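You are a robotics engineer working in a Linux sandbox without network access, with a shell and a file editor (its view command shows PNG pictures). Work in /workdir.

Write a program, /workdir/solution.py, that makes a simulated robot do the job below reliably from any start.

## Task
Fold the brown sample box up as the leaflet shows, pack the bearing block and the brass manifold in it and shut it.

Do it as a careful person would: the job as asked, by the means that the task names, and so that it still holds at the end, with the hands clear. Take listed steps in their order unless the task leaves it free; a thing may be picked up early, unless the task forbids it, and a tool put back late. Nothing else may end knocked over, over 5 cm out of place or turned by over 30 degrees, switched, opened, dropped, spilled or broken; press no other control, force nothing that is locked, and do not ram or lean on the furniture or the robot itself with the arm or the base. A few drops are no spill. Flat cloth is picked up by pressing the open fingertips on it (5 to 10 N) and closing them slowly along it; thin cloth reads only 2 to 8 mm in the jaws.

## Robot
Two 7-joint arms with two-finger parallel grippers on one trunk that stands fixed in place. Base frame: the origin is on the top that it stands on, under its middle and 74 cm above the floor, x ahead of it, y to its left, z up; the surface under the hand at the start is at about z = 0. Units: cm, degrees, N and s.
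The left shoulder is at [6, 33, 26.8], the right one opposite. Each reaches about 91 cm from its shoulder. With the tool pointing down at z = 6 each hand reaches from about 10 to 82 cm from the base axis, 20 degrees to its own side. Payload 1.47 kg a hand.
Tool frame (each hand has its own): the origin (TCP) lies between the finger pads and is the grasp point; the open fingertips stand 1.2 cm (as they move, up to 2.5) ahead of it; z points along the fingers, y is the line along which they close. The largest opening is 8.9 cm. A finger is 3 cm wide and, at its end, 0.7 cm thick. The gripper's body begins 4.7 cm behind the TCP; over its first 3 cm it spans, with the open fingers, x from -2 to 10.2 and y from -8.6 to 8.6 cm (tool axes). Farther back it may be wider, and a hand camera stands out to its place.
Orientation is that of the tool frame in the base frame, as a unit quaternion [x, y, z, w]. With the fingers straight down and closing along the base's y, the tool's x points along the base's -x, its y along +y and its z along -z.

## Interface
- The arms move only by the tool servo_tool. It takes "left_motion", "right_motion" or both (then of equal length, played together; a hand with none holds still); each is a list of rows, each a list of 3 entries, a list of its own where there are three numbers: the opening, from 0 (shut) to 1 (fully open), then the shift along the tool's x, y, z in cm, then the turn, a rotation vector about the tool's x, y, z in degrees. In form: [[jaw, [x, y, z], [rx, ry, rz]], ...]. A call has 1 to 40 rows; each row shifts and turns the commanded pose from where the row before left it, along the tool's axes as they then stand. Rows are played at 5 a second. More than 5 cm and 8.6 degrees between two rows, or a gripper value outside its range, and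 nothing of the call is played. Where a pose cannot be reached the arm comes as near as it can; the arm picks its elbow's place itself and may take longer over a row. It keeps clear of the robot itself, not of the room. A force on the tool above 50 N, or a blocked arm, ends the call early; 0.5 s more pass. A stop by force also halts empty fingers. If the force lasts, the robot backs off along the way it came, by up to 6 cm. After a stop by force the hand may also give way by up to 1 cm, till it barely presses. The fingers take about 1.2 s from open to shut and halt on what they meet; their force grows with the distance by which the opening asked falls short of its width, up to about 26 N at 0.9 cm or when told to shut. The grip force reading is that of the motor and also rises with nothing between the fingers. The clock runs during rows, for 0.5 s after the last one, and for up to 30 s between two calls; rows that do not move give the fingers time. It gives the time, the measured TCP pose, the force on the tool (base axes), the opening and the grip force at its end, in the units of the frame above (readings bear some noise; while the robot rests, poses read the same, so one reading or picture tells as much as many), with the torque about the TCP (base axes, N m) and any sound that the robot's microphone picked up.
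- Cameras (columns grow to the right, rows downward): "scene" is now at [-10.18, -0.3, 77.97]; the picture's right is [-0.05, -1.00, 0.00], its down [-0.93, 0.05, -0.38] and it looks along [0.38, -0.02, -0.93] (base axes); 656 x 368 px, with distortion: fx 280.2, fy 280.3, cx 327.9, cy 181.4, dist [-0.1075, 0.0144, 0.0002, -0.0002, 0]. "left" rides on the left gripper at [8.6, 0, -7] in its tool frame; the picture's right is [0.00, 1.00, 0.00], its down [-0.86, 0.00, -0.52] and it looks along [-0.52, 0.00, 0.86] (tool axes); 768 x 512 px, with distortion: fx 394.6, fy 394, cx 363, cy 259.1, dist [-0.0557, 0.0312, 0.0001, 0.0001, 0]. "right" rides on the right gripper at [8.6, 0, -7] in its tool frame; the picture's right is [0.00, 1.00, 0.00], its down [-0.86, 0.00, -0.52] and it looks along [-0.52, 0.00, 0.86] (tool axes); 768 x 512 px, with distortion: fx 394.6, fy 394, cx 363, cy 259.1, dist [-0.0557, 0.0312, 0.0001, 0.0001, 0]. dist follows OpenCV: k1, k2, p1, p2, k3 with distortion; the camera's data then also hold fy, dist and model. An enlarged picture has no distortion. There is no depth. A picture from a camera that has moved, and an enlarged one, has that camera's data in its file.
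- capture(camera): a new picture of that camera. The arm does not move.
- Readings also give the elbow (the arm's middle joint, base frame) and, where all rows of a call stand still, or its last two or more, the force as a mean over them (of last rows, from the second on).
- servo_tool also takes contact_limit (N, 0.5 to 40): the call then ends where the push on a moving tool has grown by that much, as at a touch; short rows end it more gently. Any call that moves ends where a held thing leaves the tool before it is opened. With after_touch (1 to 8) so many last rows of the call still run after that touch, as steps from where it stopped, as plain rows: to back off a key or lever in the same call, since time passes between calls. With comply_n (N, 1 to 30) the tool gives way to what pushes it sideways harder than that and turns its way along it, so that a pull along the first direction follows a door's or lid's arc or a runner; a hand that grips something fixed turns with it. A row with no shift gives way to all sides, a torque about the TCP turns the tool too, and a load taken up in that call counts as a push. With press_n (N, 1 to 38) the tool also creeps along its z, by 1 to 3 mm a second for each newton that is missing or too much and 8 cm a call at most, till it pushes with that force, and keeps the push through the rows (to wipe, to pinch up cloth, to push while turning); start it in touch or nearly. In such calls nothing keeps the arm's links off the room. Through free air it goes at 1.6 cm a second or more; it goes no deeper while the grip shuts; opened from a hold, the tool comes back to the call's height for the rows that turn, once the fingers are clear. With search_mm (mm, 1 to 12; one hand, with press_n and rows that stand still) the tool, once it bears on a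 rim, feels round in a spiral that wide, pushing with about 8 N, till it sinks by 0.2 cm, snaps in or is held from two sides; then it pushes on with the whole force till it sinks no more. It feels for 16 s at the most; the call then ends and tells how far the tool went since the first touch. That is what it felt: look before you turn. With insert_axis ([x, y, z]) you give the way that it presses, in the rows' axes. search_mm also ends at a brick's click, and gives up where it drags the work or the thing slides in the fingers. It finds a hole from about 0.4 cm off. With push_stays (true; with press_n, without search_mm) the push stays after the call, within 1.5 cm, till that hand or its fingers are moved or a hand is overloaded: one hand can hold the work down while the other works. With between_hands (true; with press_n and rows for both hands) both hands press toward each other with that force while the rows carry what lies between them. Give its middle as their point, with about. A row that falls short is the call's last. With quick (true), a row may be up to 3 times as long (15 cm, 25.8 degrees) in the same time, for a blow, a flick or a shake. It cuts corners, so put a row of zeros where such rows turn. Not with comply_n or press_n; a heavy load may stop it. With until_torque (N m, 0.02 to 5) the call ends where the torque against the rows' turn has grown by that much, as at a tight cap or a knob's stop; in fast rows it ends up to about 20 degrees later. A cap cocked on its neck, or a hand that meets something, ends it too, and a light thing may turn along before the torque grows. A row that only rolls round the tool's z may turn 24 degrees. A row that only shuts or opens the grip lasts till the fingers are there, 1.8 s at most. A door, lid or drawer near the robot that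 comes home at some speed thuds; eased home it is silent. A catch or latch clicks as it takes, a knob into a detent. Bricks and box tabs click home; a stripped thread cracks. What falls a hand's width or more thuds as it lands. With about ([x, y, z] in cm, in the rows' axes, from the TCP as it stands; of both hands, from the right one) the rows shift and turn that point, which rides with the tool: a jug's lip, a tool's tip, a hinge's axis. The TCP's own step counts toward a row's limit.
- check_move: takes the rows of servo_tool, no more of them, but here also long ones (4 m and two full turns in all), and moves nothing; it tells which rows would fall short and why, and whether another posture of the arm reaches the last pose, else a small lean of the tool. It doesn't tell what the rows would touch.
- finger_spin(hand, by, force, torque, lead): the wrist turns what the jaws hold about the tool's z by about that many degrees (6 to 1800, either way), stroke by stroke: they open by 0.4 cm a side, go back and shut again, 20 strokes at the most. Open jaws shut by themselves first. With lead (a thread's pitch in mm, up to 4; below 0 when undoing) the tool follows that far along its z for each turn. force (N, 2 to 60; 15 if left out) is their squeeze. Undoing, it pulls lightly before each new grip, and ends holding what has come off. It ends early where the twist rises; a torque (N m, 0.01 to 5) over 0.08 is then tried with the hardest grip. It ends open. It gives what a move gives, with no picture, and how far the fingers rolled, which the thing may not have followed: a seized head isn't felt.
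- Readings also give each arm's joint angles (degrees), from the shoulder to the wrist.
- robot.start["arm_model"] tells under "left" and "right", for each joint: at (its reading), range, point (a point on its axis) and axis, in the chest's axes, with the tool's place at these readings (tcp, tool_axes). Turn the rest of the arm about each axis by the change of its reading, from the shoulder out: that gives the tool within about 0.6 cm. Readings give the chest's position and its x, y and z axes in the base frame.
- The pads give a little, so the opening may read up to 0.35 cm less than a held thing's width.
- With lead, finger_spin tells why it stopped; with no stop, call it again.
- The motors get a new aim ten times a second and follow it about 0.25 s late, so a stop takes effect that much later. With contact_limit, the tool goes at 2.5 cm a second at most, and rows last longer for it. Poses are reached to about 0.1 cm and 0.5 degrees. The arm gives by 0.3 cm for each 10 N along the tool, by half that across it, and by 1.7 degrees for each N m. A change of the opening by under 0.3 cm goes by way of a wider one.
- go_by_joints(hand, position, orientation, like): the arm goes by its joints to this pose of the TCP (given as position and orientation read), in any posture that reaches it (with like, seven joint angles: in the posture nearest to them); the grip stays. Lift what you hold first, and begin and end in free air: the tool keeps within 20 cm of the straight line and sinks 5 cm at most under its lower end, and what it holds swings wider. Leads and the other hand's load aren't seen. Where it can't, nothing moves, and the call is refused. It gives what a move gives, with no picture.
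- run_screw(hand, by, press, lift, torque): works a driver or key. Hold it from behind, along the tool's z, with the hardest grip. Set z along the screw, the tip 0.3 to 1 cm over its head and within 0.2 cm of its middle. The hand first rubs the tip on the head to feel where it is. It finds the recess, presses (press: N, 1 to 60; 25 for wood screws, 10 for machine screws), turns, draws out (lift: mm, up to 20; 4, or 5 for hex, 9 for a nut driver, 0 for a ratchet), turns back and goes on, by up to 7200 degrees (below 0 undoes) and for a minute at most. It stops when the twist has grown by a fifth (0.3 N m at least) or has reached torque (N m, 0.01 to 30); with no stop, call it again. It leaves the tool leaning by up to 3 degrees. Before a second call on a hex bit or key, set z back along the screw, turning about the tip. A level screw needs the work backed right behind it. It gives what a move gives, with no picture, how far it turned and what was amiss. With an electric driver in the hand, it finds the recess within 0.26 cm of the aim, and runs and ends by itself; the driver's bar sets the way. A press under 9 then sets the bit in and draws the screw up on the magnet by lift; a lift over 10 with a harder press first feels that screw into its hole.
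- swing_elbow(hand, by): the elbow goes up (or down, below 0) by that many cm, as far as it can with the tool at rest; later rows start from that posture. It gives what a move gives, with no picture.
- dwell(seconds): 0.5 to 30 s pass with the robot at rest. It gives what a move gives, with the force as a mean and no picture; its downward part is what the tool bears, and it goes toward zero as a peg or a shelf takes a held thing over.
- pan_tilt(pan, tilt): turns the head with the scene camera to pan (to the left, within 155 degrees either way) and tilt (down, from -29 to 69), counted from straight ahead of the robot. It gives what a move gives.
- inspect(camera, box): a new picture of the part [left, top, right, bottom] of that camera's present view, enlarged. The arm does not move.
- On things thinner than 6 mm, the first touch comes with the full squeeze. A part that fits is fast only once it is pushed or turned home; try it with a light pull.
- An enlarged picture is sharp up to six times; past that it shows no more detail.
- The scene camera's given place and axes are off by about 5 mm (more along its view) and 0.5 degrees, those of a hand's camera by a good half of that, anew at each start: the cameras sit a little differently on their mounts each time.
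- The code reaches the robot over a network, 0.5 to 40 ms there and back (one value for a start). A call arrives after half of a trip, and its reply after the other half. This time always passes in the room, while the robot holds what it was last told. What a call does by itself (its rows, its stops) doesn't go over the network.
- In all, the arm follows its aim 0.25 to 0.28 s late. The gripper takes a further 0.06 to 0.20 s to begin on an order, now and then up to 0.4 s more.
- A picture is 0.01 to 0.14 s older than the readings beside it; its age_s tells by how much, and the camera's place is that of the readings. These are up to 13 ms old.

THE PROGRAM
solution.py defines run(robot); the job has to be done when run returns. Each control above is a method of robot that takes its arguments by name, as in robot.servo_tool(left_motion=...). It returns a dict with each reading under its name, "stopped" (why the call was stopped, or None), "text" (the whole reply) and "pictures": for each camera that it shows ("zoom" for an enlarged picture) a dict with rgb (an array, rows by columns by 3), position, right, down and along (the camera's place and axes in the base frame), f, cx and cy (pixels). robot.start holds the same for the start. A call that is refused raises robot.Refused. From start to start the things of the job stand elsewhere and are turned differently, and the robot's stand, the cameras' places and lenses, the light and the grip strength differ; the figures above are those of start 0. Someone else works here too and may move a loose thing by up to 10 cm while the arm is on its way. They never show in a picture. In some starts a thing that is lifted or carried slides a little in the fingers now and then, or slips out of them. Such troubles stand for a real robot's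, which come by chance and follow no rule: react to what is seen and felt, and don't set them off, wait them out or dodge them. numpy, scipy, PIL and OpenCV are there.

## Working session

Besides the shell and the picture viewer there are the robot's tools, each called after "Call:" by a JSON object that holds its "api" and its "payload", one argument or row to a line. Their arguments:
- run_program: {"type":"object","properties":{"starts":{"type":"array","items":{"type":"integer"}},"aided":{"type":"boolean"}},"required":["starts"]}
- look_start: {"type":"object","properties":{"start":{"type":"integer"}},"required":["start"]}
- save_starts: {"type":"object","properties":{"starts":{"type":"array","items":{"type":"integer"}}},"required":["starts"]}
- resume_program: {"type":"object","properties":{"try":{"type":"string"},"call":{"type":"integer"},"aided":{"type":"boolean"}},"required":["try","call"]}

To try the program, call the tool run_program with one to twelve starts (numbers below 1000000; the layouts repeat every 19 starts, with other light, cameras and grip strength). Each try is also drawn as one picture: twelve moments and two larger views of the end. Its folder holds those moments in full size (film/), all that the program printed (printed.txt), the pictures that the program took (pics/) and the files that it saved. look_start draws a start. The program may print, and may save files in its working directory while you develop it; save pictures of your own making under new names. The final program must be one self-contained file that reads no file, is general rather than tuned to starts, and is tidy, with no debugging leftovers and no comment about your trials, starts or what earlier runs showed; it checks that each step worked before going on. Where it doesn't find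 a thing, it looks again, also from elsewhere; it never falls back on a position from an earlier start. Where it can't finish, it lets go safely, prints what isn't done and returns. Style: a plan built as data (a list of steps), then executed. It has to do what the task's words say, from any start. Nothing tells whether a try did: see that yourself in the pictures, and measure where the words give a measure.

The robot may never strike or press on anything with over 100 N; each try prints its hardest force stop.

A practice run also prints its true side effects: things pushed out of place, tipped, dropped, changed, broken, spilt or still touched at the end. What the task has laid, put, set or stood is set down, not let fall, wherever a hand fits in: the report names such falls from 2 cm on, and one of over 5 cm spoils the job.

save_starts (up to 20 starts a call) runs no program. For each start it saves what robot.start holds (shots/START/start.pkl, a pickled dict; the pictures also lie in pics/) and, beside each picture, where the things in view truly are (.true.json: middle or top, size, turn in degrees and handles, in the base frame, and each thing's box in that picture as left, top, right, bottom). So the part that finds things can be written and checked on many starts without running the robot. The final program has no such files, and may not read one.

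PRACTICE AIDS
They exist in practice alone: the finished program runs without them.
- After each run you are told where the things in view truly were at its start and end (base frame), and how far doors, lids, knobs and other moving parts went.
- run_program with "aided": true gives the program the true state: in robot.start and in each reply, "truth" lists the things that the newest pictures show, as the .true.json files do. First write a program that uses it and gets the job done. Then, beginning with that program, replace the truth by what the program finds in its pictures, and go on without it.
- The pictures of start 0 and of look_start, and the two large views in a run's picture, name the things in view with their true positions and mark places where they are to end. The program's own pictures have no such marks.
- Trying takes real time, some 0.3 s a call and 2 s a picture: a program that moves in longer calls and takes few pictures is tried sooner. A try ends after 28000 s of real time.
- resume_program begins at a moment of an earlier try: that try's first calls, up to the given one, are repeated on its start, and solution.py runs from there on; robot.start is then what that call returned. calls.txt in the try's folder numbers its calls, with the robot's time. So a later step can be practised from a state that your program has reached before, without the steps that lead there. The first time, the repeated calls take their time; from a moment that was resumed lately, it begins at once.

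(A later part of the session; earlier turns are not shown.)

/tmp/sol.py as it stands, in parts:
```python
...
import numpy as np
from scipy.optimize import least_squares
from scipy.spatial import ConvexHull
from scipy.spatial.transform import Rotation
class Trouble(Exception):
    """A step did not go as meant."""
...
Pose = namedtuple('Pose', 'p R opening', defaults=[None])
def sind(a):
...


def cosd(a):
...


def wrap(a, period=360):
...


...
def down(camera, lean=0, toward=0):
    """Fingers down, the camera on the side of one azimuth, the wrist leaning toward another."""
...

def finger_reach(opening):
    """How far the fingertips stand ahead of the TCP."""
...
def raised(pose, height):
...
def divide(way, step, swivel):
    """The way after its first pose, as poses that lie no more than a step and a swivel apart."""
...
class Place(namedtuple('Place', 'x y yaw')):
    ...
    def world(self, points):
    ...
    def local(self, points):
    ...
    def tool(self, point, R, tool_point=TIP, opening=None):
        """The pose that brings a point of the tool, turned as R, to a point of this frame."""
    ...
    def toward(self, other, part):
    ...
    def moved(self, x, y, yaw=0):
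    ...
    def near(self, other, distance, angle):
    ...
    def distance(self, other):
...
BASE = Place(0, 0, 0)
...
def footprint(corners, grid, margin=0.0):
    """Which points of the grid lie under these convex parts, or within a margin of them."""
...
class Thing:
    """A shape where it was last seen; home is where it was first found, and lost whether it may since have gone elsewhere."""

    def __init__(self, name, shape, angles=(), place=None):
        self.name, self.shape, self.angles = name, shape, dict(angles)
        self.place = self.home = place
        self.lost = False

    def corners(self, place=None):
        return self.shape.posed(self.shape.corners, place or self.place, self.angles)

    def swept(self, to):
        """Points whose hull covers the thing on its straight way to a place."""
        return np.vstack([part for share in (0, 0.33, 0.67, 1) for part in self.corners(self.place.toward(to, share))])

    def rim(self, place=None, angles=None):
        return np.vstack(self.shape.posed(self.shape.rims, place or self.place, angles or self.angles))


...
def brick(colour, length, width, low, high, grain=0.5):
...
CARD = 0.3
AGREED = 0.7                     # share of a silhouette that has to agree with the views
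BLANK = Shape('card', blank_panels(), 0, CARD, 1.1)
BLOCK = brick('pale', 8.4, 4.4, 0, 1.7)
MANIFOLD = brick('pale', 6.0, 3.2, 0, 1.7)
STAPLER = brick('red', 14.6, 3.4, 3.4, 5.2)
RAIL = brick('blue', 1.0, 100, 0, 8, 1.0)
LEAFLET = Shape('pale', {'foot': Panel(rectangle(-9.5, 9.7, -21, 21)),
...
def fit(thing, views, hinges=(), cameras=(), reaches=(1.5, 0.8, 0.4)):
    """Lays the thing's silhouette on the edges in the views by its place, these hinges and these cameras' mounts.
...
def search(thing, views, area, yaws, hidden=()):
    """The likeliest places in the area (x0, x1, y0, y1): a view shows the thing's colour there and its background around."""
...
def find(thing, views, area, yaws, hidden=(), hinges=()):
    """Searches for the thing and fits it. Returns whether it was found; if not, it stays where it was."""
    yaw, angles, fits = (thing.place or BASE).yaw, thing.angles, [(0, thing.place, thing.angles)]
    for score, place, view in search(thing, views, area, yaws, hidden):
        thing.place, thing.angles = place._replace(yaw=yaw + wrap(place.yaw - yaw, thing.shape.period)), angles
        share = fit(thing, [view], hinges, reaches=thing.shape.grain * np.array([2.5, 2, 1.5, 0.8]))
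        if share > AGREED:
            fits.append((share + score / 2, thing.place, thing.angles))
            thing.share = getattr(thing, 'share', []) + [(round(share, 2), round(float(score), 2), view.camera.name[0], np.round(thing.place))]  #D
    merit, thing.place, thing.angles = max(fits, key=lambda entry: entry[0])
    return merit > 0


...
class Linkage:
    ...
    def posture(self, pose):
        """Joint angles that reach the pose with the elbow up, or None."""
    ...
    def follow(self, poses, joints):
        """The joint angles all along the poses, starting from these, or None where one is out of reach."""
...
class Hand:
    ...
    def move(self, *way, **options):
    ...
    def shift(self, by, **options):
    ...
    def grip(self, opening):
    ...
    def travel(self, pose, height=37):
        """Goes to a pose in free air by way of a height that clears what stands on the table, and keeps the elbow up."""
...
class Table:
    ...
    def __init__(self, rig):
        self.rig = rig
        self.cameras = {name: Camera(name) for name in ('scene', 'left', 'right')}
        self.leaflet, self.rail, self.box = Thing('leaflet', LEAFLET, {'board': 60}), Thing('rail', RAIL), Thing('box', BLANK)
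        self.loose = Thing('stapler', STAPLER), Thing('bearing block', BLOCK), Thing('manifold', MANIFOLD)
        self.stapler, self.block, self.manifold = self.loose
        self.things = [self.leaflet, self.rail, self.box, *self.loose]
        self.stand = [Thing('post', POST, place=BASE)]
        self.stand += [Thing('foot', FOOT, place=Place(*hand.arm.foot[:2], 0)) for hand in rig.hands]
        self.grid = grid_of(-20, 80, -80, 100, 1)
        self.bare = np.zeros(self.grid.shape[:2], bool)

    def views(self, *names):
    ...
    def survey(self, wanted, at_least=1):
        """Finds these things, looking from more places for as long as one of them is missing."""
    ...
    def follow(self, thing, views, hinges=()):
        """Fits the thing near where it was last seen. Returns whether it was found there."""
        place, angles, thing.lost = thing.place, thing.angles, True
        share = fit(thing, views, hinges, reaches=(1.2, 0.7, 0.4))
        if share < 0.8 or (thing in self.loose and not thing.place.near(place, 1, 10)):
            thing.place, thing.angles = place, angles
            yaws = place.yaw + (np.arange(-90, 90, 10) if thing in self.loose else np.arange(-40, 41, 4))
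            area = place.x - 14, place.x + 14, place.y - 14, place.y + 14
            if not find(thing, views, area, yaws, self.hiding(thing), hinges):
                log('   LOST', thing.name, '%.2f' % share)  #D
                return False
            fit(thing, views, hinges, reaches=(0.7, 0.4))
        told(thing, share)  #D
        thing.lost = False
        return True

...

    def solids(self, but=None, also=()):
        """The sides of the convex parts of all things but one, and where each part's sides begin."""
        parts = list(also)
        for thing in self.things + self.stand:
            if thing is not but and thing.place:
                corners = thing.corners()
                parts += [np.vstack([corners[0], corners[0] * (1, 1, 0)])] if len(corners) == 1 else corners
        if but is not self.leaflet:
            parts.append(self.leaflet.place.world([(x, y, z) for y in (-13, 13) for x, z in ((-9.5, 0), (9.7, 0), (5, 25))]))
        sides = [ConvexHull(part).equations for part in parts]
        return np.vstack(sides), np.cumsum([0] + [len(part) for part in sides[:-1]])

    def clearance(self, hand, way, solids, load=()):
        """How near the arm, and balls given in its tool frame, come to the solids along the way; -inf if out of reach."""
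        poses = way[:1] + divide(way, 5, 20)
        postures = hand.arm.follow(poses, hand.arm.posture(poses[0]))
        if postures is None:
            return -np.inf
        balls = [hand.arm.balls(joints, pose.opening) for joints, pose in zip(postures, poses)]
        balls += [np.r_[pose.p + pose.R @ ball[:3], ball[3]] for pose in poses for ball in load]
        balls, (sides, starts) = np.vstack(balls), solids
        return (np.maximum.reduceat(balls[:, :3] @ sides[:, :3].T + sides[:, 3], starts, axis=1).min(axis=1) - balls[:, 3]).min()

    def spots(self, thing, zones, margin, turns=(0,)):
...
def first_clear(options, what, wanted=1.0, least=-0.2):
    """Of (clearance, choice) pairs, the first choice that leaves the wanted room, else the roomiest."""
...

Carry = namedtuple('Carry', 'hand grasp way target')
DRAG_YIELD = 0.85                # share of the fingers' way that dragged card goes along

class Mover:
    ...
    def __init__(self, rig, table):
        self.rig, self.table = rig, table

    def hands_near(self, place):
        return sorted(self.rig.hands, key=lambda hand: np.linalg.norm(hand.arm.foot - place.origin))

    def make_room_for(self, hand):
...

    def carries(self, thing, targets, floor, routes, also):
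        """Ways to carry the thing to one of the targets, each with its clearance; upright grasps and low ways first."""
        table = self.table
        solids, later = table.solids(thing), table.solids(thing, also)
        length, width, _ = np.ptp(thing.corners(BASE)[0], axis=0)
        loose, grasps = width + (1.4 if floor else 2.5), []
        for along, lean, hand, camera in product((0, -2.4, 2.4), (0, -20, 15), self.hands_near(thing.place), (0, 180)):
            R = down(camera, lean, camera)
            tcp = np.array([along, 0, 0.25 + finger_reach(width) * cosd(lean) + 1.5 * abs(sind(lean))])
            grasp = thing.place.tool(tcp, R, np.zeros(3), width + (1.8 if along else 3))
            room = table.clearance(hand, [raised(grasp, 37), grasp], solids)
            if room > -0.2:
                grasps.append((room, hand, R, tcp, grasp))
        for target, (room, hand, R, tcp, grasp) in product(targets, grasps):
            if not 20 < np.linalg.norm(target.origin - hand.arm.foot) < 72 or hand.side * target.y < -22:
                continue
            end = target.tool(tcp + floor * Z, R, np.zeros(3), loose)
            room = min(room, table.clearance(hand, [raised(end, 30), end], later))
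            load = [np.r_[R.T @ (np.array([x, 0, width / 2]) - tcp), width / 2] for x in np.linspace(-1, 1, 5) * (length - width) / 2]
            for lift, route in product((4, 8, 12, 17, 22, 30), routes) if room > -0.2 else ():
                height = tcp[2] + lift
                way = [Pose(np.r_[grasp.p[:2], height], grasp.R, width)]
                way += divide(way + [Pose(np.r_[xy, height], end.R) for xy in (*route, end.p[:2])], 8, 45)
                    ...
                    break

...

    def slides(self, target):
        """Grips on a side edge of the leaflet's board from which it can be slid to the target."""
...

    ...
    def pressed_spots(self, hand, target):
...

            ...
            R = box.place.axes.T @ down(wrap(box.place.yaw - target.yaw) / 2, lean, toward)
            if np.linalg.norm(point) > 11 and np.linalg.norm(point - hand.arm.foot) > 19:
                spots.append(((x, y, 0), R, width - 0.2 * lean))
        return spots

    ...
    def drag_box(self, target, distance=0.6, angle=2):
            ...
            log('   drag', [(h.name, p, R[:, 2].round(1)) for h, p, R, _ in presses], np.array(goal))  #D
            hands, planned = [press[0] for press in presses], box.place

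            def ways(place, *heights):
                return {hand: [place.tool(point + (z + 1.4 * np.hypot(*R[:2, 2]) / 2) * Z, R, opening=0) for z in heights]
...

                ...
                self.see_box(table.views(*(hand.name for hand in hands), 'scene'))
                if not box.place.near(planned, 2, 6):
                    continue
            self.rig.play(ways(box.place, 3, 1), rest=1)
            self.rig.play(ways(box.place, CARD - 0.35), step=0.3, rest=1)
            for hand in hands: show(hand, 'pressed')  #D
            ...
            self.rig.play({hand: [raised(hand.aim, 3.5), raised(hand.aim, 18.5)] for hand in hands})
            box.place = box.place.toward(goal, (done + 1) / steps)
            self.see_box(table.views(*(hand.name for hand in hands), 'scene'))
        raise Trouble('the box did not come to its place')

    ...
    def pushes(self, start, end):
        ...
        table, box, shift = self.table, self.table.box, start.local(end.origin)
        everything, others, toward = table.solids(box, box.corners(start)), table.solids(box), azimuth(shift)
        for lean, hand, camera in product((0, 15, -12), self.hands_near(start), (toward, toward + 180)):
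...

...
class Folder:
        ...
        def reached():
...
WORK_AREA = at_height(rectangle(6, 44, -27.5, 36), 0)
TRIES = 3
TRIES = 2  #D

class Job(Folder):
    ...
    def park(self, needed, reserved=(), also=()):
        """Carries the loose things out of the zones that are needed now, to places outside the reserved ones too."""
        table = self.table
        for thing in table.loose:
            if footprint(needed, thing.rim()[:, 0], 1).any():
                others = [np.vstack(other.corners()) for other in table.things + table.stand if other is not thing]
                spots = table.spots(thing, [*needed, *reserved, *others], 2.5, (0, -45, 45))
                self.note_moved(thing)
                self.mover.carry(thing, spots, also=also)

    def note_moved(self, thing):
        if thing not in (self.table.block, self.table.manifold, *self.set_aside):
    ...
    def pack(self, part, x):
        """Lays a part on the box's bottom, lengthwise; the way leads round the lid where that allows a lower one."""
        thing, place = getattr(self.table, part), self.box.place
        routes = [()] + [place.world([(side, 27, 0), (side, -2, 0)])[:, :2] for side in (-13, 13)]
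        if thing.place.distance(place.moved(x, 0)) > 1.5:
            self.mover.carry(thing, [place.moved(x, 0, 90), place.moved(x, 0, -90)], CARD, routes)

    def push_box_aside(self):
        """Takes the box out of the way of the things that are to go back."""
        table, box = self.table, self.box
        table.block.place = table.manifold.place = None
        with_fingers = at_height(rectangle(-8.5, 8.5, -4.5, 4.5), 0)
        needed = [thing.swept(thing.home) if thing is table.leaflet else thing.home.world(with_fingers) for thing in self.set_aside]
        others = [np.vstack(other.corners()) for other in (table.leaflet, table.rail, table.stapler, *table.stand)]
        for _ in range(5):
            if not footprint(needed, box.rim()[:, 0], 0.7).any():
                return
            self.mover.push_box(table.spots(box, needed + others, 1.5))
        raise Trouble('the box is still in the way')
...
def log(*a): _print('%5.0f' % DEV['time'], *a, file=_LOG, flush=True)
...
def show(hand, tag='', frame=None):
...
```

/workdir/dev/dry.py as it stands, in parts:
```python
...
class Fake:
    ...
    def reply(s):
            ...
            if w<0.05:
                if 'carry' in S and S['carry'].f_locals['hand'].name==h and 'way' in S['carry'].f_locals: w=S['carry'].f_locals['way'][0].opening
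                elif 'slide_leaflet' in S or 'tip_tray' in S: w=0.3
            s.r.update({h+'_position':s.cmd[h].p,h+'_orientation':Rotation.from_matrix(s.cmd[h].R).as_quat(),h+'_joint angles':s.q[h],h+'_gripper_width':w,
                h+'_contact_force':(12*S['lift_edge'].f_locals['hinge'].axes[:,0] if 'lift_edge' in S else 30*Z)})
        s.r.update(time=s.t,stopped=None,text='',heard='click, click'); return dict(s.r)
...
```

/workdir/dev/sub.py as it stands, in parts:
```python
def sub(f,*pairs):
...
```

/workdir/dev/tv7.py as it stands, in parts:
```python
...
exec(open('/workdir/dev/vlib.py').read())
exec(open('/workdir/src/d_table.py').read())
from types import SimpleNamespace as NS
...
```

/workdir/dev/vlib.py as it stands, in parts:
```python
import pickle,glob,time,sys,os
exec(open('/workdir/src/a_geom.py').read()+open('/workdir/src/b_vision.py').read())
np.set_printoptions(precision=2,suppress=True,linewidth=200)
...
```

```bash
cd /workdir && cat > /tmp/ed.py <<'E'
exec(open('dev/sub.py').read())
sub('a_geom.py','''from scipy.optimize import least_squares
''','''from scipy.ndimage import maximum_filter1d
from scipy.optimize import least_squares
''')
sub('b_vision.py',
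'''    """A shape where it was last seen; home is where it was first found, and lost whether it may since have gone elsewhere."""

    def __init__(self, name, shape, angles=(), place=None):
        self.name, self.shape, self.angles = name, shape, dict(angles)
        self.place = self.home = place
        self.lost = False
''','''    """A shape where it was last seen; home is where it was first found, and lost whether it may since have gone elsewhere.

    A thing that has fallen from the fingers may lie on its side, which is another shape.
    """

    def __init__(self, name, shape, angles=(), place=None, on_side=None):
        self.name, self.shape, self.angles = name, shape, dict(angles)
        self.place = self.home = place
        self.ways_up = [shape, on_side] if on_side else [shape]
        self.lost = self.fallen = False
''',
'''BLOCK = brick('pale', 8.4, 4.4, 0, 1.7)
MANIFOLD = brick('pale', 6.0, 3.2, 0, 1.7)
STAPLER = brick('red', 14.6, 3.4, 3.4, 5.2)
''','''BLOCK, BLOCK_ON_SIDE = brick('pale', 8.4, 4.4, 0, 1.7), brick('pale', 8.4, 1.7, 0, 4.4)
MANIFOLD, MANIFOLD_ON_SIDE = brick('pale', 6.0, 3.2, 0, 1.7), brick('pale', 6.0, 1.7, 0, 3.2)
STAPLER = brick('red', 13.8, 3.4, 3.4, 4.9, 0.6)
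''',
'''    yaw, angles, fits = (thing.place or BASE).yaw, thing.angles, [(0, thing.place, thing.angles)]
    for score, place, view in search(thing, views, area, yaws, hidden):
        thing.place, thing.angles = place._replace(yaw=yaw + wrap(place.yaw - yaw, thing.shape.period)), angles
        share = fit(thing, [view], hinges, reaches=thing.shape.grain * np.array([2.5, 2, 1.5, 0.8]))
        if share > AGREED:
            fits.append((share + score / 2, thing.place, thing.angles))
            thing.share = getattr(thing, 'share', []) + [(round(share, 2), round(float(score), 2), view.camera.name[0], np.round(thing.place))]  #D
    merit, thing.place, thing.angles = max(fits, key=lambda entry: entry[0])
''','''    yaw, angles, fits = (thing.place or BASE).yaw, thing.angles, [(0, thing.shape, thing.place, thing.angles)]
    for shape in thing.ways_up if thing.fallen else [thing.shape]:
        thing.shape, thing.angles = shape, angles
        for score, place, view in search(thing, views, area, yaws, hidden):
            thing.place, thing.angles = place._replace(yaw=yaw + wrap(place.yaw - yaw, shape.period)), angles
            share = fit(thing, [view], hinges, reaches=shape.grain * np.array([2.5, 2, 1.5, 0.8]))
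            if share > AGREED:
                fits.append((share + score / 2, shape, thing.place, thing.angles))
                if thing.fallen: log('      way', thing.ways_up.index(shape), view.camera.name, '%.2f %.2f' % (share, score), np.array(thing.place))  #D
    merit, thing.shape, thing.place, thing.angles = max(fits, key=lambda entry: entry[0])
''')
sub('d_table.py','''        self.loose = Thing('stapler', STAPLER), Thing('bearing block', BLOCK), Thing('manifold', MANIFOLD)
''','''        self.loose = (Thing('stapler', STAPLER), Thing('bearing block', BLOCK, on_side=BLOCK_ON_SIDE),
                      Thing('manifold', MANIFOLD, on_side=MANIFOLD_ON_SIDE))
''',
'''        if share < 0.8 or (thing in self.loose and not thing.place.near(place, 1, 10)):
''','''        if share < 0.8 or (thing in self.loose and (thing.fallen or not thing.place.near(place, 1, 10))):
''',
'''    def solids(self, but=None, also=()):
        """The sides of the convex parts of all things but one, and where each part's sides begin."""
        parts = list(also)
        for thing in self.things + self.stand:
            if thing is not but and thing.place:
''','''    def solids(self, *but, also=()):
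        """The sides of the convex parts of all things but these, and where each part's sides begin."""
        parts = list(also)
        for thing in self.things + self.stand:
            if thing not in but and thing.place:
''',
'''        if but is not self.leaflet:
''','''        if self.leaflet not in but:
''',
'''    def clearance(self, hand, way, solids, load=()):
        """How near the arm, and balls given in its tool frame, come to the solids along the way; -inf if out of reach."""
        poses = way[:1] + divide(way, 5, 20)
        postures = hand.arm.follow(poses, hand.arm.posture(poses[0]))
        if postures is None:
            return -np.inf
        balls = [hand.arm.balls(joints, pose.opening) for joints, pose in zip(postures, poses)]
        balls += [np.r_[pose.p + pose.R @ ball[:3], ball[3]] for pose in poses for ball in load]
        balls, (sides, starts) = np.vstack(balls), solids
        return (np.maximum.reduceat(balls[:, :3] @ sides[:, :3].T + sides[:, 3], starts, axis=1).min(axis=1) - balls[:, 3]).min()
''','''    def clearances(self, hand, poses, solids, load=()):
        """How near the arm, and balls given in its tool frame, come to the solids at each pose; -inf if out of reach."""
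        postures = hand.arm.follow(poses, hand.arm.posture(poses[0]))
        if postures is None:
            return np.full(len(poses), -np.inf)
        balls = np.array([[*hand.arm.balls(joints, pose.opening), *(np.r_[pose.p + pose.R @ ball[:3], ball[3]] for ball in load)]
                          for joints, pose in zip(postures, poses)])
        sides, starts = solids
        gaps = np.maximum.reduceat(balls[..., :3] @ sides[:, :3].T + sides[:, 3], starts, axis=2).min(axis=2)
        return (gaps - balls[..., 3]).min(axis=1)

    def clearance(self, hand, way, solids, load=()):
        return self.clearances(hand, way[:1] + divide(way, 5, 20), solids, load).min()
''')
s=open('src/e_moves.py').read()
a=s.index('    def carries(self'); b=s.index('    def slides(self')
s=s[:a]+'''    def grasps(self, thing, hands, solids):
        """Grasps across the thing's width that keep off the solids, the upright and central ones first."""
        width = np.ptp(thing.corners(BASE)[0][:, 1])
        for along, lean, hand, camera in product((0, -2.4, 2.4), (0, -20, 15), hands, (0, 180)):
            R = down(camera, lean, camera)
            tcp = np.array([along, 0, 0.25 + finger_reach(width) * cosd(lean) + 1.5 * abs(sind(lean))])
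            grasp = thing.place.tool(tcp, R, np.zeros(3), width + (1.8 if along else 3))
            room = self.table.clearance(hand, [raised(grasp, 37), grasp], solids)
            if room > -0.2:
                yield room, hand, R, tcp, grasp

    def carries(self, thing, hands, targets, floor, routes, also):
        """Ways to carry the thing to one of the targets, each with its clearance; the low ways first."""
        table = self.table
        solids, later = table.solids(thing), table.solids(thing, also=also)
        length, width, _ = np.ptp(thing.corners(BASE)[0], axis=0)
        for target, (room, hand, R, tcp, grasp) in product(targets, self.grasps(thing, hands, solids)):
            if not 20 < np.linalg.norm(target.origin - hand.arm.foot) < 72 or hand.side * target.y < -22:
                continue
            end = target.tool(tcp + floor * Z, R, np.zeros(3), width + (1.4 if floor else 2.5))
            room = min(room, table.clearance(hand, [raised(end, 30), end], later))
            load = [np.r_[R.T @ (np.array([x, 0, width / 2]) - tcp), width / 2] for x in np.linspace(-1, 1, 5) * (length - width) / 2]
            for lift, route in product(LIFTS, routes) if room > -0.2 else ():
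                height = tcp[2] + lift
                way = [Pose(np.r_[grasp.p[:2], height], grasp.R, width)]
                way += divide(way + [Pose(np.r_[xy, height], end.R) for xy in (*route, end.p[:2])], 8, 45)
                way[1:-1] = map(hand.kept_off, way[1:-1])
                on_way = table.clearance(hand, way, solids, load)
                yield min(room, on_way - 1), Carry(hand, grasp, way, end, target, load)
                if on_way > 1.5 or (on_way == -np.inf and lift > 12):
                    break

    def lowered(self, carry, solids):
        """The carry's way, as near to the table as each stretch of it allows."""
        poses = carry.way[:1] + divide(carry.way, 3, 20)
        heights, free = np.full(len(poses), poses[0].p[2]), True
        for height in carry.grasp.p[2] + np.array(LIFTS[::-1]):
            if height < poses[0].p[2] - 0.5:
                level = [pose._replace(p=np.r_[pose.p[:2], height]) for pose in poses]
                free &= self.table.clearances(carry.hand, level, solids, carry.load) > 2
                heights[free] = height
        return [Pose(np.r_[pose.p[:2], height], pose.R, 0) for pose, height in zip(poses, maximum_filter1d(heights, 3))]

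    def approach(self, thing, *wishes):
        """Plans a carry and hovers over the thing; plans anew until a close look finds it where it was thought to be."""
        table, hands, settled = self.table, self.hands_near(thing.place), False
        for _ in range(5):
            planned, shape = thing.place, thing.shape
            carry = first_clear(self.carries(thing, hands, *wishes), f'carry the {thing.name}', 0.5)
            if not settled:
                self.make_room_for(carry.hand)
            carry.hand.travel(raised(carry.grasp, 15))
            if settled:
                return carry
            if table.follow(thing, table.views(carry.hand.name)):
                settled = thing.shape is shape and thing.place.near(planned, 2, 10)
            else:
                table.survey([thing])
            hands = [carry.hand] if settled else self.hands_near(thing.place)
        raise Trouble(f'the {thing.name} does not stay where it is seen')

    def carry(self, thing, targets, floor=0.0, routes=((),), also=()):
        """Picks the thing up and sets it down at the first target that can be reached."""
        table, carry = self.table, self.approach(thing, targets, floor, routes, also)
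        hand, end, way = carry.hand, carry.end, self.lowered(carry, table.solids(thing))
        log('   carry', thing.name, thing.ways_up.index(thing.shape), hand.name, np.array(carry.target), [round(p.p[2]) for p in way], 'z', end.R[:, 2])  #D
        hand.move(raised(carry.grasp, 15), raised(carry.grasp, carry.grasp.p[2] + thing.corners(BASE)[0][:, 2].max() + 1))
        thing.lost = True
        if hand.move(carry.grasp, contact_limit=12):
            raise Trouble(f'the fingers met something on their way to the {thing.name}')
        hand.grip(0)
        if not -0.7 < hand.width - carry.way[0].opening < 1.0:
            raise Trouble(f'the {thing.name} is not in the fingers')
        hand.loaded = thing.fallen = True
        hand.move(*way, raised(end, min(way[-1].p[2], end.p[2] + 8))._replace(opening=0), step=3.2, carrying=True)
        for newtons in (5, 12):
            if hand.aim.p[2] > end.p[2] + 0.5:
                hand.shift((end.p[2] - 0.1 - hand.aim.p[2]) * Z, step=0.4, contact_limit=newtons, carrying=True)
        thing.place, thing.fallen = carry.target, False
        show(hand, 'set')  #D
        hand.grip(end.opening)
        hand.loaded = False
        hand.move(raised(hand.aim, 15))
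        if not table.follow(thing, table.views(hand.name)) or thing.place.distance(carry.target) > 3:
            raise Trouble(f'the {thing.name} does not lie where it was put')

'''+s[b:]
open('src/e_moves.py','w').write(s)
sub('e_moves.py',"""Carry = namedtuple('Carry', 'hand grasp way target')
""","""Carry = namedtuple('Carry', 'hand grasp way end target load')
LIFTS = (3.5, 8, 12, 17, 22, 30)  # heights over the table at which a thing may be carried
""",
'''        self.rig, self.table = rig, table

    def hands_near''','''        self.rig, self.table = rig, table
        self.barred = []             # hands and points on the box with which a drag has gone wrong

    def hands_near''',
'''            if np.linalg.norm(point) > 11 and np.linalg.norm(point - hand.arm.foot) > 19:
''','''            free = all(np.linalg.norm(point - other.arm.foot) > (19 if other is hand else 22) for other in self.rig.hands)
            if free and np.linalg.norm(point) > 11 and (hand, (x, y, 0)) not in self.barred:
''',
'''            hands, planned = [press[0] for press in presses], box.place
''','''            hands, planned = [press[0] for press in presses], box.place
            self.barred += [press[:2] for press in presses]
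''',
'''                if not box.place.near(planned, 2, 6):
                    continue
''','''                if not box.place.near(planned, 2, 6):
                    self.barred = []
                    continue
''',
'''            box.place = box.place.toward(goal, (done + 1) / steps)
''','''            box.place, self.barred = box.place.toward(goal, (done + 1) / steps), []
''',
'table.solids(box, box.corners(start))','table.solids(box, also=box.corners(start))')
sub('g_job.py','''        """Carries the loose things out of the zones that are needed now, to places outside the reserved ones too."""
        table = self.table
        for thing in table.loose:
            if footprint(needed, thing.rim()[:, 0], 1).any():
''','''        """Carries the loose things out of the zones that are needed now, to places outside the reserved ones too.

        With also, the leaflet's parts at its next place, a part goes too if it could not be grasped beside those.
        """
        table = self.table
        for thing in table.loose:
            grasps = self.mover.grasps(thing, self.rig.hands, table.solids(thing, table.leaflet, self.box, also=also))
            hemmed_in = also and thing is not table.stapler and not any(grasp[0] > 0.6 for grasp in grasps)
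            if hemmed_in or footprint(needed, thing.rim()[:, 0], 1).any():
''',
'''        """Lays a part on the box's bottom, lengthwise; the way leads round the lid where that allows a lower one."""
        thing, place = getattr(self.table, part), self.box.place
        routes = [()] + [place.world([(side, 27, 0), (side, -2, 0)])[:, :2] for side in (-13, 13)]
        if thing.place.distance(place.moved(x, 0)) > 1.5:
            self.mover.carry(thing, [place.moved(x, 0, 90), place.moved(x, 0, -90)], CARD, routes)
''','''        """Lays a part on the box's bottom, lengthwise; the way leads round the lid where that allows a lower one."""
        table, thing, place = self.table, getattr(self.table, part), self.box.place
        other, = {table.block, table.manifold} - {thing}
        routes = [()] + [place.world([(side, 27, 0), (side, -2, 0)])[:, :2] for side in (-13, 13)]
        targets = [place.moved(side * x, y, yaw) for y in (0, 2.5, -2) for side in (1, -1) for yaw in (90, -90)]
        targets += [place.moved(0, y, yaw) for y in (-4, 4.5) for yaw in (0, 180)]
        if not self.is_packed(thing):
            free = [target for target in targets if not footprint(other.corners(), thing.rim(target)[:, 0], 1).any()]
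            self.mover.carry(thing, free, CARD, routes)
        if not self.is_packed(thing):
            raise Trouble(f'the {thing.name} does not lie well inside the box')

    def is_packed(self, thing):
        """Whether the thing lies in the box and leaves room for the lid's wings and flap."""
        x, y, _ = self.box.place.local(thing.corners()[0]).T
        return np.abs(x).max() < 7.6 and -6.9 < y.min() and y.max() < 8.2
''','''TRIES = 3
TRIES = 2  #D''','''TRIES = 5
TRIES = 3  #D''')
sub('../dev/dry.py',"S['carry'].f_locals['hand'].name==h and 'way' in S['carry'].f_locals: w=S['carry'].f_locals['way'][0].opening","'way' in S['carry'].f_locals and S['carry'].f_locals['hand'].name==h: w=S['carry'].f_locals['carry'].way[0].opening",
"if 'lift_edge' in S else 30*Z)","if 'lift_edge' in S else 30*Z)",
"elif 'slide_leaflet' in S or 'tip_tray' in S: w=0.3","elif 'slide_leaflet' in S or 'tip_tray' in S: w=0.3\n                elif 'lock_inner_wall' in S: w=0.9")
E
python /tmp/ed.py; python dev/build.py out=/tmp/sol.py; (python dev/dry.py 6 7 5 > /tmp/d1.txt 2>&1 & python dev/dry.py 1 14 16 > /tmp/d2.txt 2>&1; wait); cat /tmp/d1.txt /tmp/d2.txt | cut -c1-140 | grep -vE "^   (4|5|6|8|9|10|11|12|13|14|15|16|17|18|19) "; grep -hE "carry|TROUBLE|tight" /tmp/dry/log{6,7,5,1,14,16}.txt | cut -c1-190
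```

```text
1803 lines
--- layout 6
The box is folded, packed and shut.
sim 844 s, cpu 25 s
   3 lay the blank out l-q4 0.6
   7 fold in the far front ear r-rail 0.3
   21 pack the manifold l-bearing block 0.8
   22 shut the box r-rail -0.7 r-q4 0.6
   23 push the box aside r-q4 0.7
   UNREACHED (4, 'left', [14.0, -3.0, 15.0], [70.0, -22.0, 6.0, 151.0, -4.0, 50.0, 168.0])
   UNREACHED (4, 'left', [14.0, -3.0, 10.0], [60.0, -14.0, 20.0, 146.0, -1.0, 46.0, 171.0])
   UNREACHED (4, 'left', [14.0, -3.0, 6.0], [60.0, -14.0, 20.0, 146.0, -1.0, 46.0, 171.0])
   unreached in steps [4, 9, 17, 21, 22, 23]
--- layout 7
The box is folded, packed and shut.
sim 855 s, cpu 20 s
   3 lay the blank out l-q4 0.6
   7 fold in the far front ear r-rail 0.0
   21 pack the manifold l-bearing block 0.8
   22 shut the box r-rail -0.7 r-q4 0.6
   23 push the box aside r-q4 0.8 r-q3 1.1
   24 put back what was moved r-q3 1.1
   UNREACHED (3, 'left', [26.0, 24.0, 2.0], [22.0, -19.0, 2.0, 178.0, 1.0, 21.0, 30.0])
   UNREACHED (3, 'left', [26.0, 24.0, 2.0], [9.0, -20.0, 22.0, 178.0, 20.0, 22.0, 20.0])
   UNREACHED (3, 'left', [26.0, 23.0, 2.0], [10.0, -21.0, 23.0, 178.0, 21.0, 23.0, 22.0])
   unreached in steps [3, 4, 9, 17, 21, 22]
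--- layout 5
The box is folded, packed and shut.
sim 794 s, cpu 10 s
   3 lay the blank out l-q4 0.9
   21 pack the manifold l-bearing block 0.8
   22 shut the box r-q4 0.6
   UNREACHED (4, 'left', [14.0, -3.0, 15.0], [70.0, -22.0, 6.0, 151.0, -4.0, 50.0, 168.0])
   UNREACHED (4, 'left', [14.0, -3.0, 10.0], [60.0, -14.0, 20.0, 146.0, -2.0, 46.0, 171.0])
   UNREACHED (4, 'left', [14.0, -3.0, 6.0], [60.0, -14.0, 20.0, 146.0, -2.0, 46.0, 171.0])
   unreached in steps [4, 9, 17, 21, 22]
--- layout 1
The box is folded, packed and shut.
sim 862 s, cpu 10 s
   2 clear the work area l-q4 0.7
   3 lay the blank out l-post 1.1 l-q4 0.8 r-q4 0.7 r-q3 -1.2
   20 pack the bearing block l-q3 1.2
   21 pack the manifold l-bearing block 0.8 l-q3 1.2
   22 shut the box r-q4 0.6 l-q4 1.2
   23 push the box aside l-q3 1.2 r-q4 1.0
   UNREACHED (4, 'left', [13.0, -3.0, 15.0], [70.0, -23.0, 7.0, 151.0, -3.0, 50.0, 169.0])
   UNREACHED (4, 'left', [13.0, -3.0, 10.0], [61.0, -14.0, 20.0, 146.0, -1.0, 46.0, 171.0])
   UNREACHED (4, 'left', [13.0, -3.0, 6.0], [61.0, -14.0, 20.0, 146.0, -1.0, 46.0, 171.0])
   unreached in steps [4, 5, 9, 17, 22]
--- layout 14
The box is folded, packed and shut.
sim 803 s, cpu 25 s
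   1 move the leaflet away r-leaflet 1.0 r-rail 1.0
   3 lay the blank out l-post 1.2 r-post -5.4 r-q3 -3.4
   21 pack the manifold l-bearing block 0.8
   22 shut the box r-q4 0.6
   UNREACHED (4, 'left', [14.0, -3.0, 15.0], [70.0, -22.0, 6.0, 151.0, -4.0, 50.0, 168.0])
   UNREACHED (4, 'left', [14.0, -3.0, 10.0], [60.0, -14.0, 20.0, 146.0, -2.0, 46.0, 171.0])
   UNREACHED (4, 'left', [14.0, -3.0, 6.0], [60.0, -14.0, 20.0, 146.0, -2.0, 46.0, 171.0])
   unreached in steps [4, 9, 17, 22]
--- layout 16
The box is folded, packed and shut.
sim 888 s, cpu 12 s
   3 lay the blank out r-post -1.1 r-q3 -2.9 l-leaflet 0.5 l-post 0.9 l-q3 -4.1
   20 pack the bearing block l-q3 1.2 r-stapler 0.9
   21 pack the manifold l-bearing block 0.8 l-q4 1.0 l-q3 1.2
   22 shut the box r-q4 0.6 l-q4 1.2
   23 push the box aside l-q3 1.2
   UNREACHED (4, 'left', [14.0, -3.0, 15.0], [70.0, -23.0, 7.0, 151.0, -3.0, 50.0, 168.0])
   UNREACHED (4, 'left', [14.0, -3.0, 10.0], [61.0, -14.0, 20.0, 146.0, -1.0, 46.0, 171.0])
   UNREACHED (4, 'left', [14.0, -3.0, 6.0], [61.0, -14.0, 20.0, 146.0, -1.0, 46.0, 171.0])
   unreached in steps [4, 5, 9, 17, 22]
   48    carry stapler 0 left [66.   42.   77.86] [6, 6, 6, 6, 6, 6, 6, 6, 6, 6, 6, 6, 6, 6, 6, 6, 6, 6, 6, 6, 6, 6, 6, 6, 6, 6, 6, 6, 6, 6, 6] z [ 0.  0. -1.]
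   68    carry bearing block 0 left [56.   52.   55.31] [6, 6, 6, 6, 6, 6, 6, 11, 11, 11, 11, 11, 6, 6, 6, 6, 6, 6, 6, 6, 6, 6, 6, 11, 11, 11, 11, 11, 11, 11, 6] z [ 0.  0. -1.]
  670    carry bearing block 0 left [ 29.1 -16.   90. ] [6, 11, 11, 11, 11, 11, 11, 6, 6, 6, 6, 6, 6, 6, 6, 11, 15, 15, 20, 20, 20, 20, 20, 20, 20, 20, 15, 15, 11, 11, 11] z [ 0.    0.34 -0.
  693    carry manifold 0 left [ 22.5 -16.   90. ] [6, 6, 6, 6, 6, 6, 6, 6, 6, 6, 6, 6, 6, 15, 15, 15, 15, 15, 15, 15, 15, 15, 15, 11, 11, 11, 11, 11, 11, 11, 11, 11, 11, 11] z [ 0.  0. -1.]
  805    carry stapler 0 left [ 20.21 -14.79  32.86] [6, 6, 6, 6, 6, 6, 6, 6, 6, 6, 6, 6, 6, 6, 6, 6, 6, 6, 6, 6, 6, 6, 6, 6, 6, 6, 6, 6, 6, 6, 6] z [ 0.  0. -1.]
   53    carry stapler 0 left [34.   54.   32.59] [6, 6, 6, 6, 6, 6, 6, 6, 6, 6, 6, 6, 6, 6, 6, 6, 6, 6, 6, 6, 6, 6, 6, 6, 6, 6, 6, 6] z [ 0.  0. -1.]
   73    carry bearing block 0 left [62.   40.   68.85] [6, 6, 6, 6, 6, 6, 6, 6, 6, 6, 6, 6, 6, 6, 6, 6, 6, 6, 6, 6, 6, 6, 6, 6, 6, 6, 6, 6, 6, 6, 6] z [ 0.  0. -1.]
  677    carry bearing block 0 left [ 29.1 -16.   90. ] [6, 6, 6, 6, 6, 6, 6, 6, 6, 6, 6, 6, 6, 6, 6, 15, 15, 15, 20, 20, 20, 20, 20, 15, 15, 11, 11, 11] z [ 0.    0.34 -0.94]
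  699    carry manifold 0 left [ 22.5 -16.   90. ] [6, 6, 6, 6, 6, 6, 6, 6, 6, 6, 6, 6, 6, 6, 6, 6, 15, 15, 15, 15, 15, 15, 15, 15, 15, 15, 11, 11, 11, 11, 11, 11, 11, 11, 11, 11, 11] z [ 0.
  809    carry stapler 0 left [ 19.95 -14.1   32.59] [6, 6, 6, 6, 6, 6, 6, 6, 6, 6, 6, 6, 6, 11, 11, 11, 11, 11, 11, 11, 11, 11, 11, 11, 11, 11, 11, 6] z [ 0.  0. -1.]
   50    carry stapler 0 right [ 50.   -16.    75.55] [6, 6, 6, 6, 6] z [ 0.  0. -1.]
   64    carry bearing block 0 right [ 28.   -34.   -58.44] [6, 6, 6, 6, 6, 6, 6, 6, 6, 6, 6, 6, 6] z [-0.18  0.29 -0.94]
  643    carry bearing block 0 left [ 29.1 -16.   90. ] [6, 11, 11, 11, 11, 11, 11, 11, 11] z [ 0.    0.34 -0.94]
  664    carry manifold 0 left [ 22.5 -16.   90. ] [6, 6, 6, 6, 6, 6, 6, 6, 6, 6, 6, 6, 6, 6, 6, 11, 15, 15, 15, 15, 15, 15, 15, 15, 15, 15, 11, 11, 11, 11, 11, 11, 11, 11, 11, 11, 11] z [ 0
  758    carry stapler 0 right [ 39.86 -16.4   75.55] [6, 6, 6, 6, 6] z [ 0.  0. -1.]
   50    carry manifold 0 left [ 30.    42.   -13.05] [6, 6, 6, 6, 6, 6] z [ 0.  0. -1.]
  725    carry bearing block 0 right [ 28.04 -16.    90.  ] [6, 6, 6, 6, 6, 11, 11, 11, 11, 11, 11, 11, 11, 11, 11, 11] z [-0.    0.34 -0.94]
  747    carry manifold 0 left [ 21.44 -16.    90.  ] [6, 6, 6, 6, 6, 6, 6, 6, 6, 6, 6, 11, 11, 15, 15, 15, 15, 15, 15, 15, 15, 15, 15, 11, 11, 11, 11, 11, 11, 11, 11, 11, 11, 11] z [ 0.  0.
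   24    tight 0.34 to carry the bearing block
   31    tight 0.34 to carry the bearing block
   31    carry bearing block 0 right [ 50.   -36.    41.58] [20, 20, 20, 20, 20, 20, 20, 20, 6, 6] z [-0.26 -0.23 -0.94]
   70    carry manifold 0 left [ 30.    40.   -21.64] [7, 7, 7, 7, 7, 7, 7] z [-0.24  0.1  -0.97]
  663    carry bearing block 0 right [ 29.1 -16.   90. ] [11, 11, 11, 11, 11, 11, 11, 11, 11, 11, 11, 11, 11] z [ 0.    0.34 -0.94]
  686    carry manifold 0 left [ 22.5 -16.   90. ] [6, 6, 6, 6, 6, 6, 6, 6, 6, 11, 15, 15, 15, 15, 15, 15, 15, 15, 15, 15, 11, 11, 11, 11, 11, 11, 11, 11, 11, 11, 11] z [ 0.  0. -1.]
   29    carry bearing block 0 right [ 50.   -12.   -63.31] [6, 6, 6, 6, 6] z [ 0.  0. -1.]
   68    carry stapler 0 right [ 48.   -26.    73.78] [6, 6, 6, 6, 6, 6, 6] z [ 0.  0. -1.]
  735    carry bearing block 0 right [ 28.17 -16.    90.  ] [6, 6, 6, 11, 15, 15, 15, 11, 11] z [-0.   -0.26 -0.97]
  761    carry manifold 0 left [ 21.57 -16.    90.  ] [6, 6, 6, 6, 6, 6, 6, 6, 6, 6, 6, 11, 11, 15, 15, 15, 15, 15, 15, 15, 15, 15, 15, 11, 11, 11, 11, 11, 11, 11, 11, 11, 11, 11] z [ 0.  0.
  851    carry stapler 0 right [ 34.25 -16.07  73.78] [6, 6, 6, 6, 6, 6, 6] z [ 0.  0. -1.]
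```

```bash
cd /workdir && python dev/build.py
```

```text
1803 lines
```

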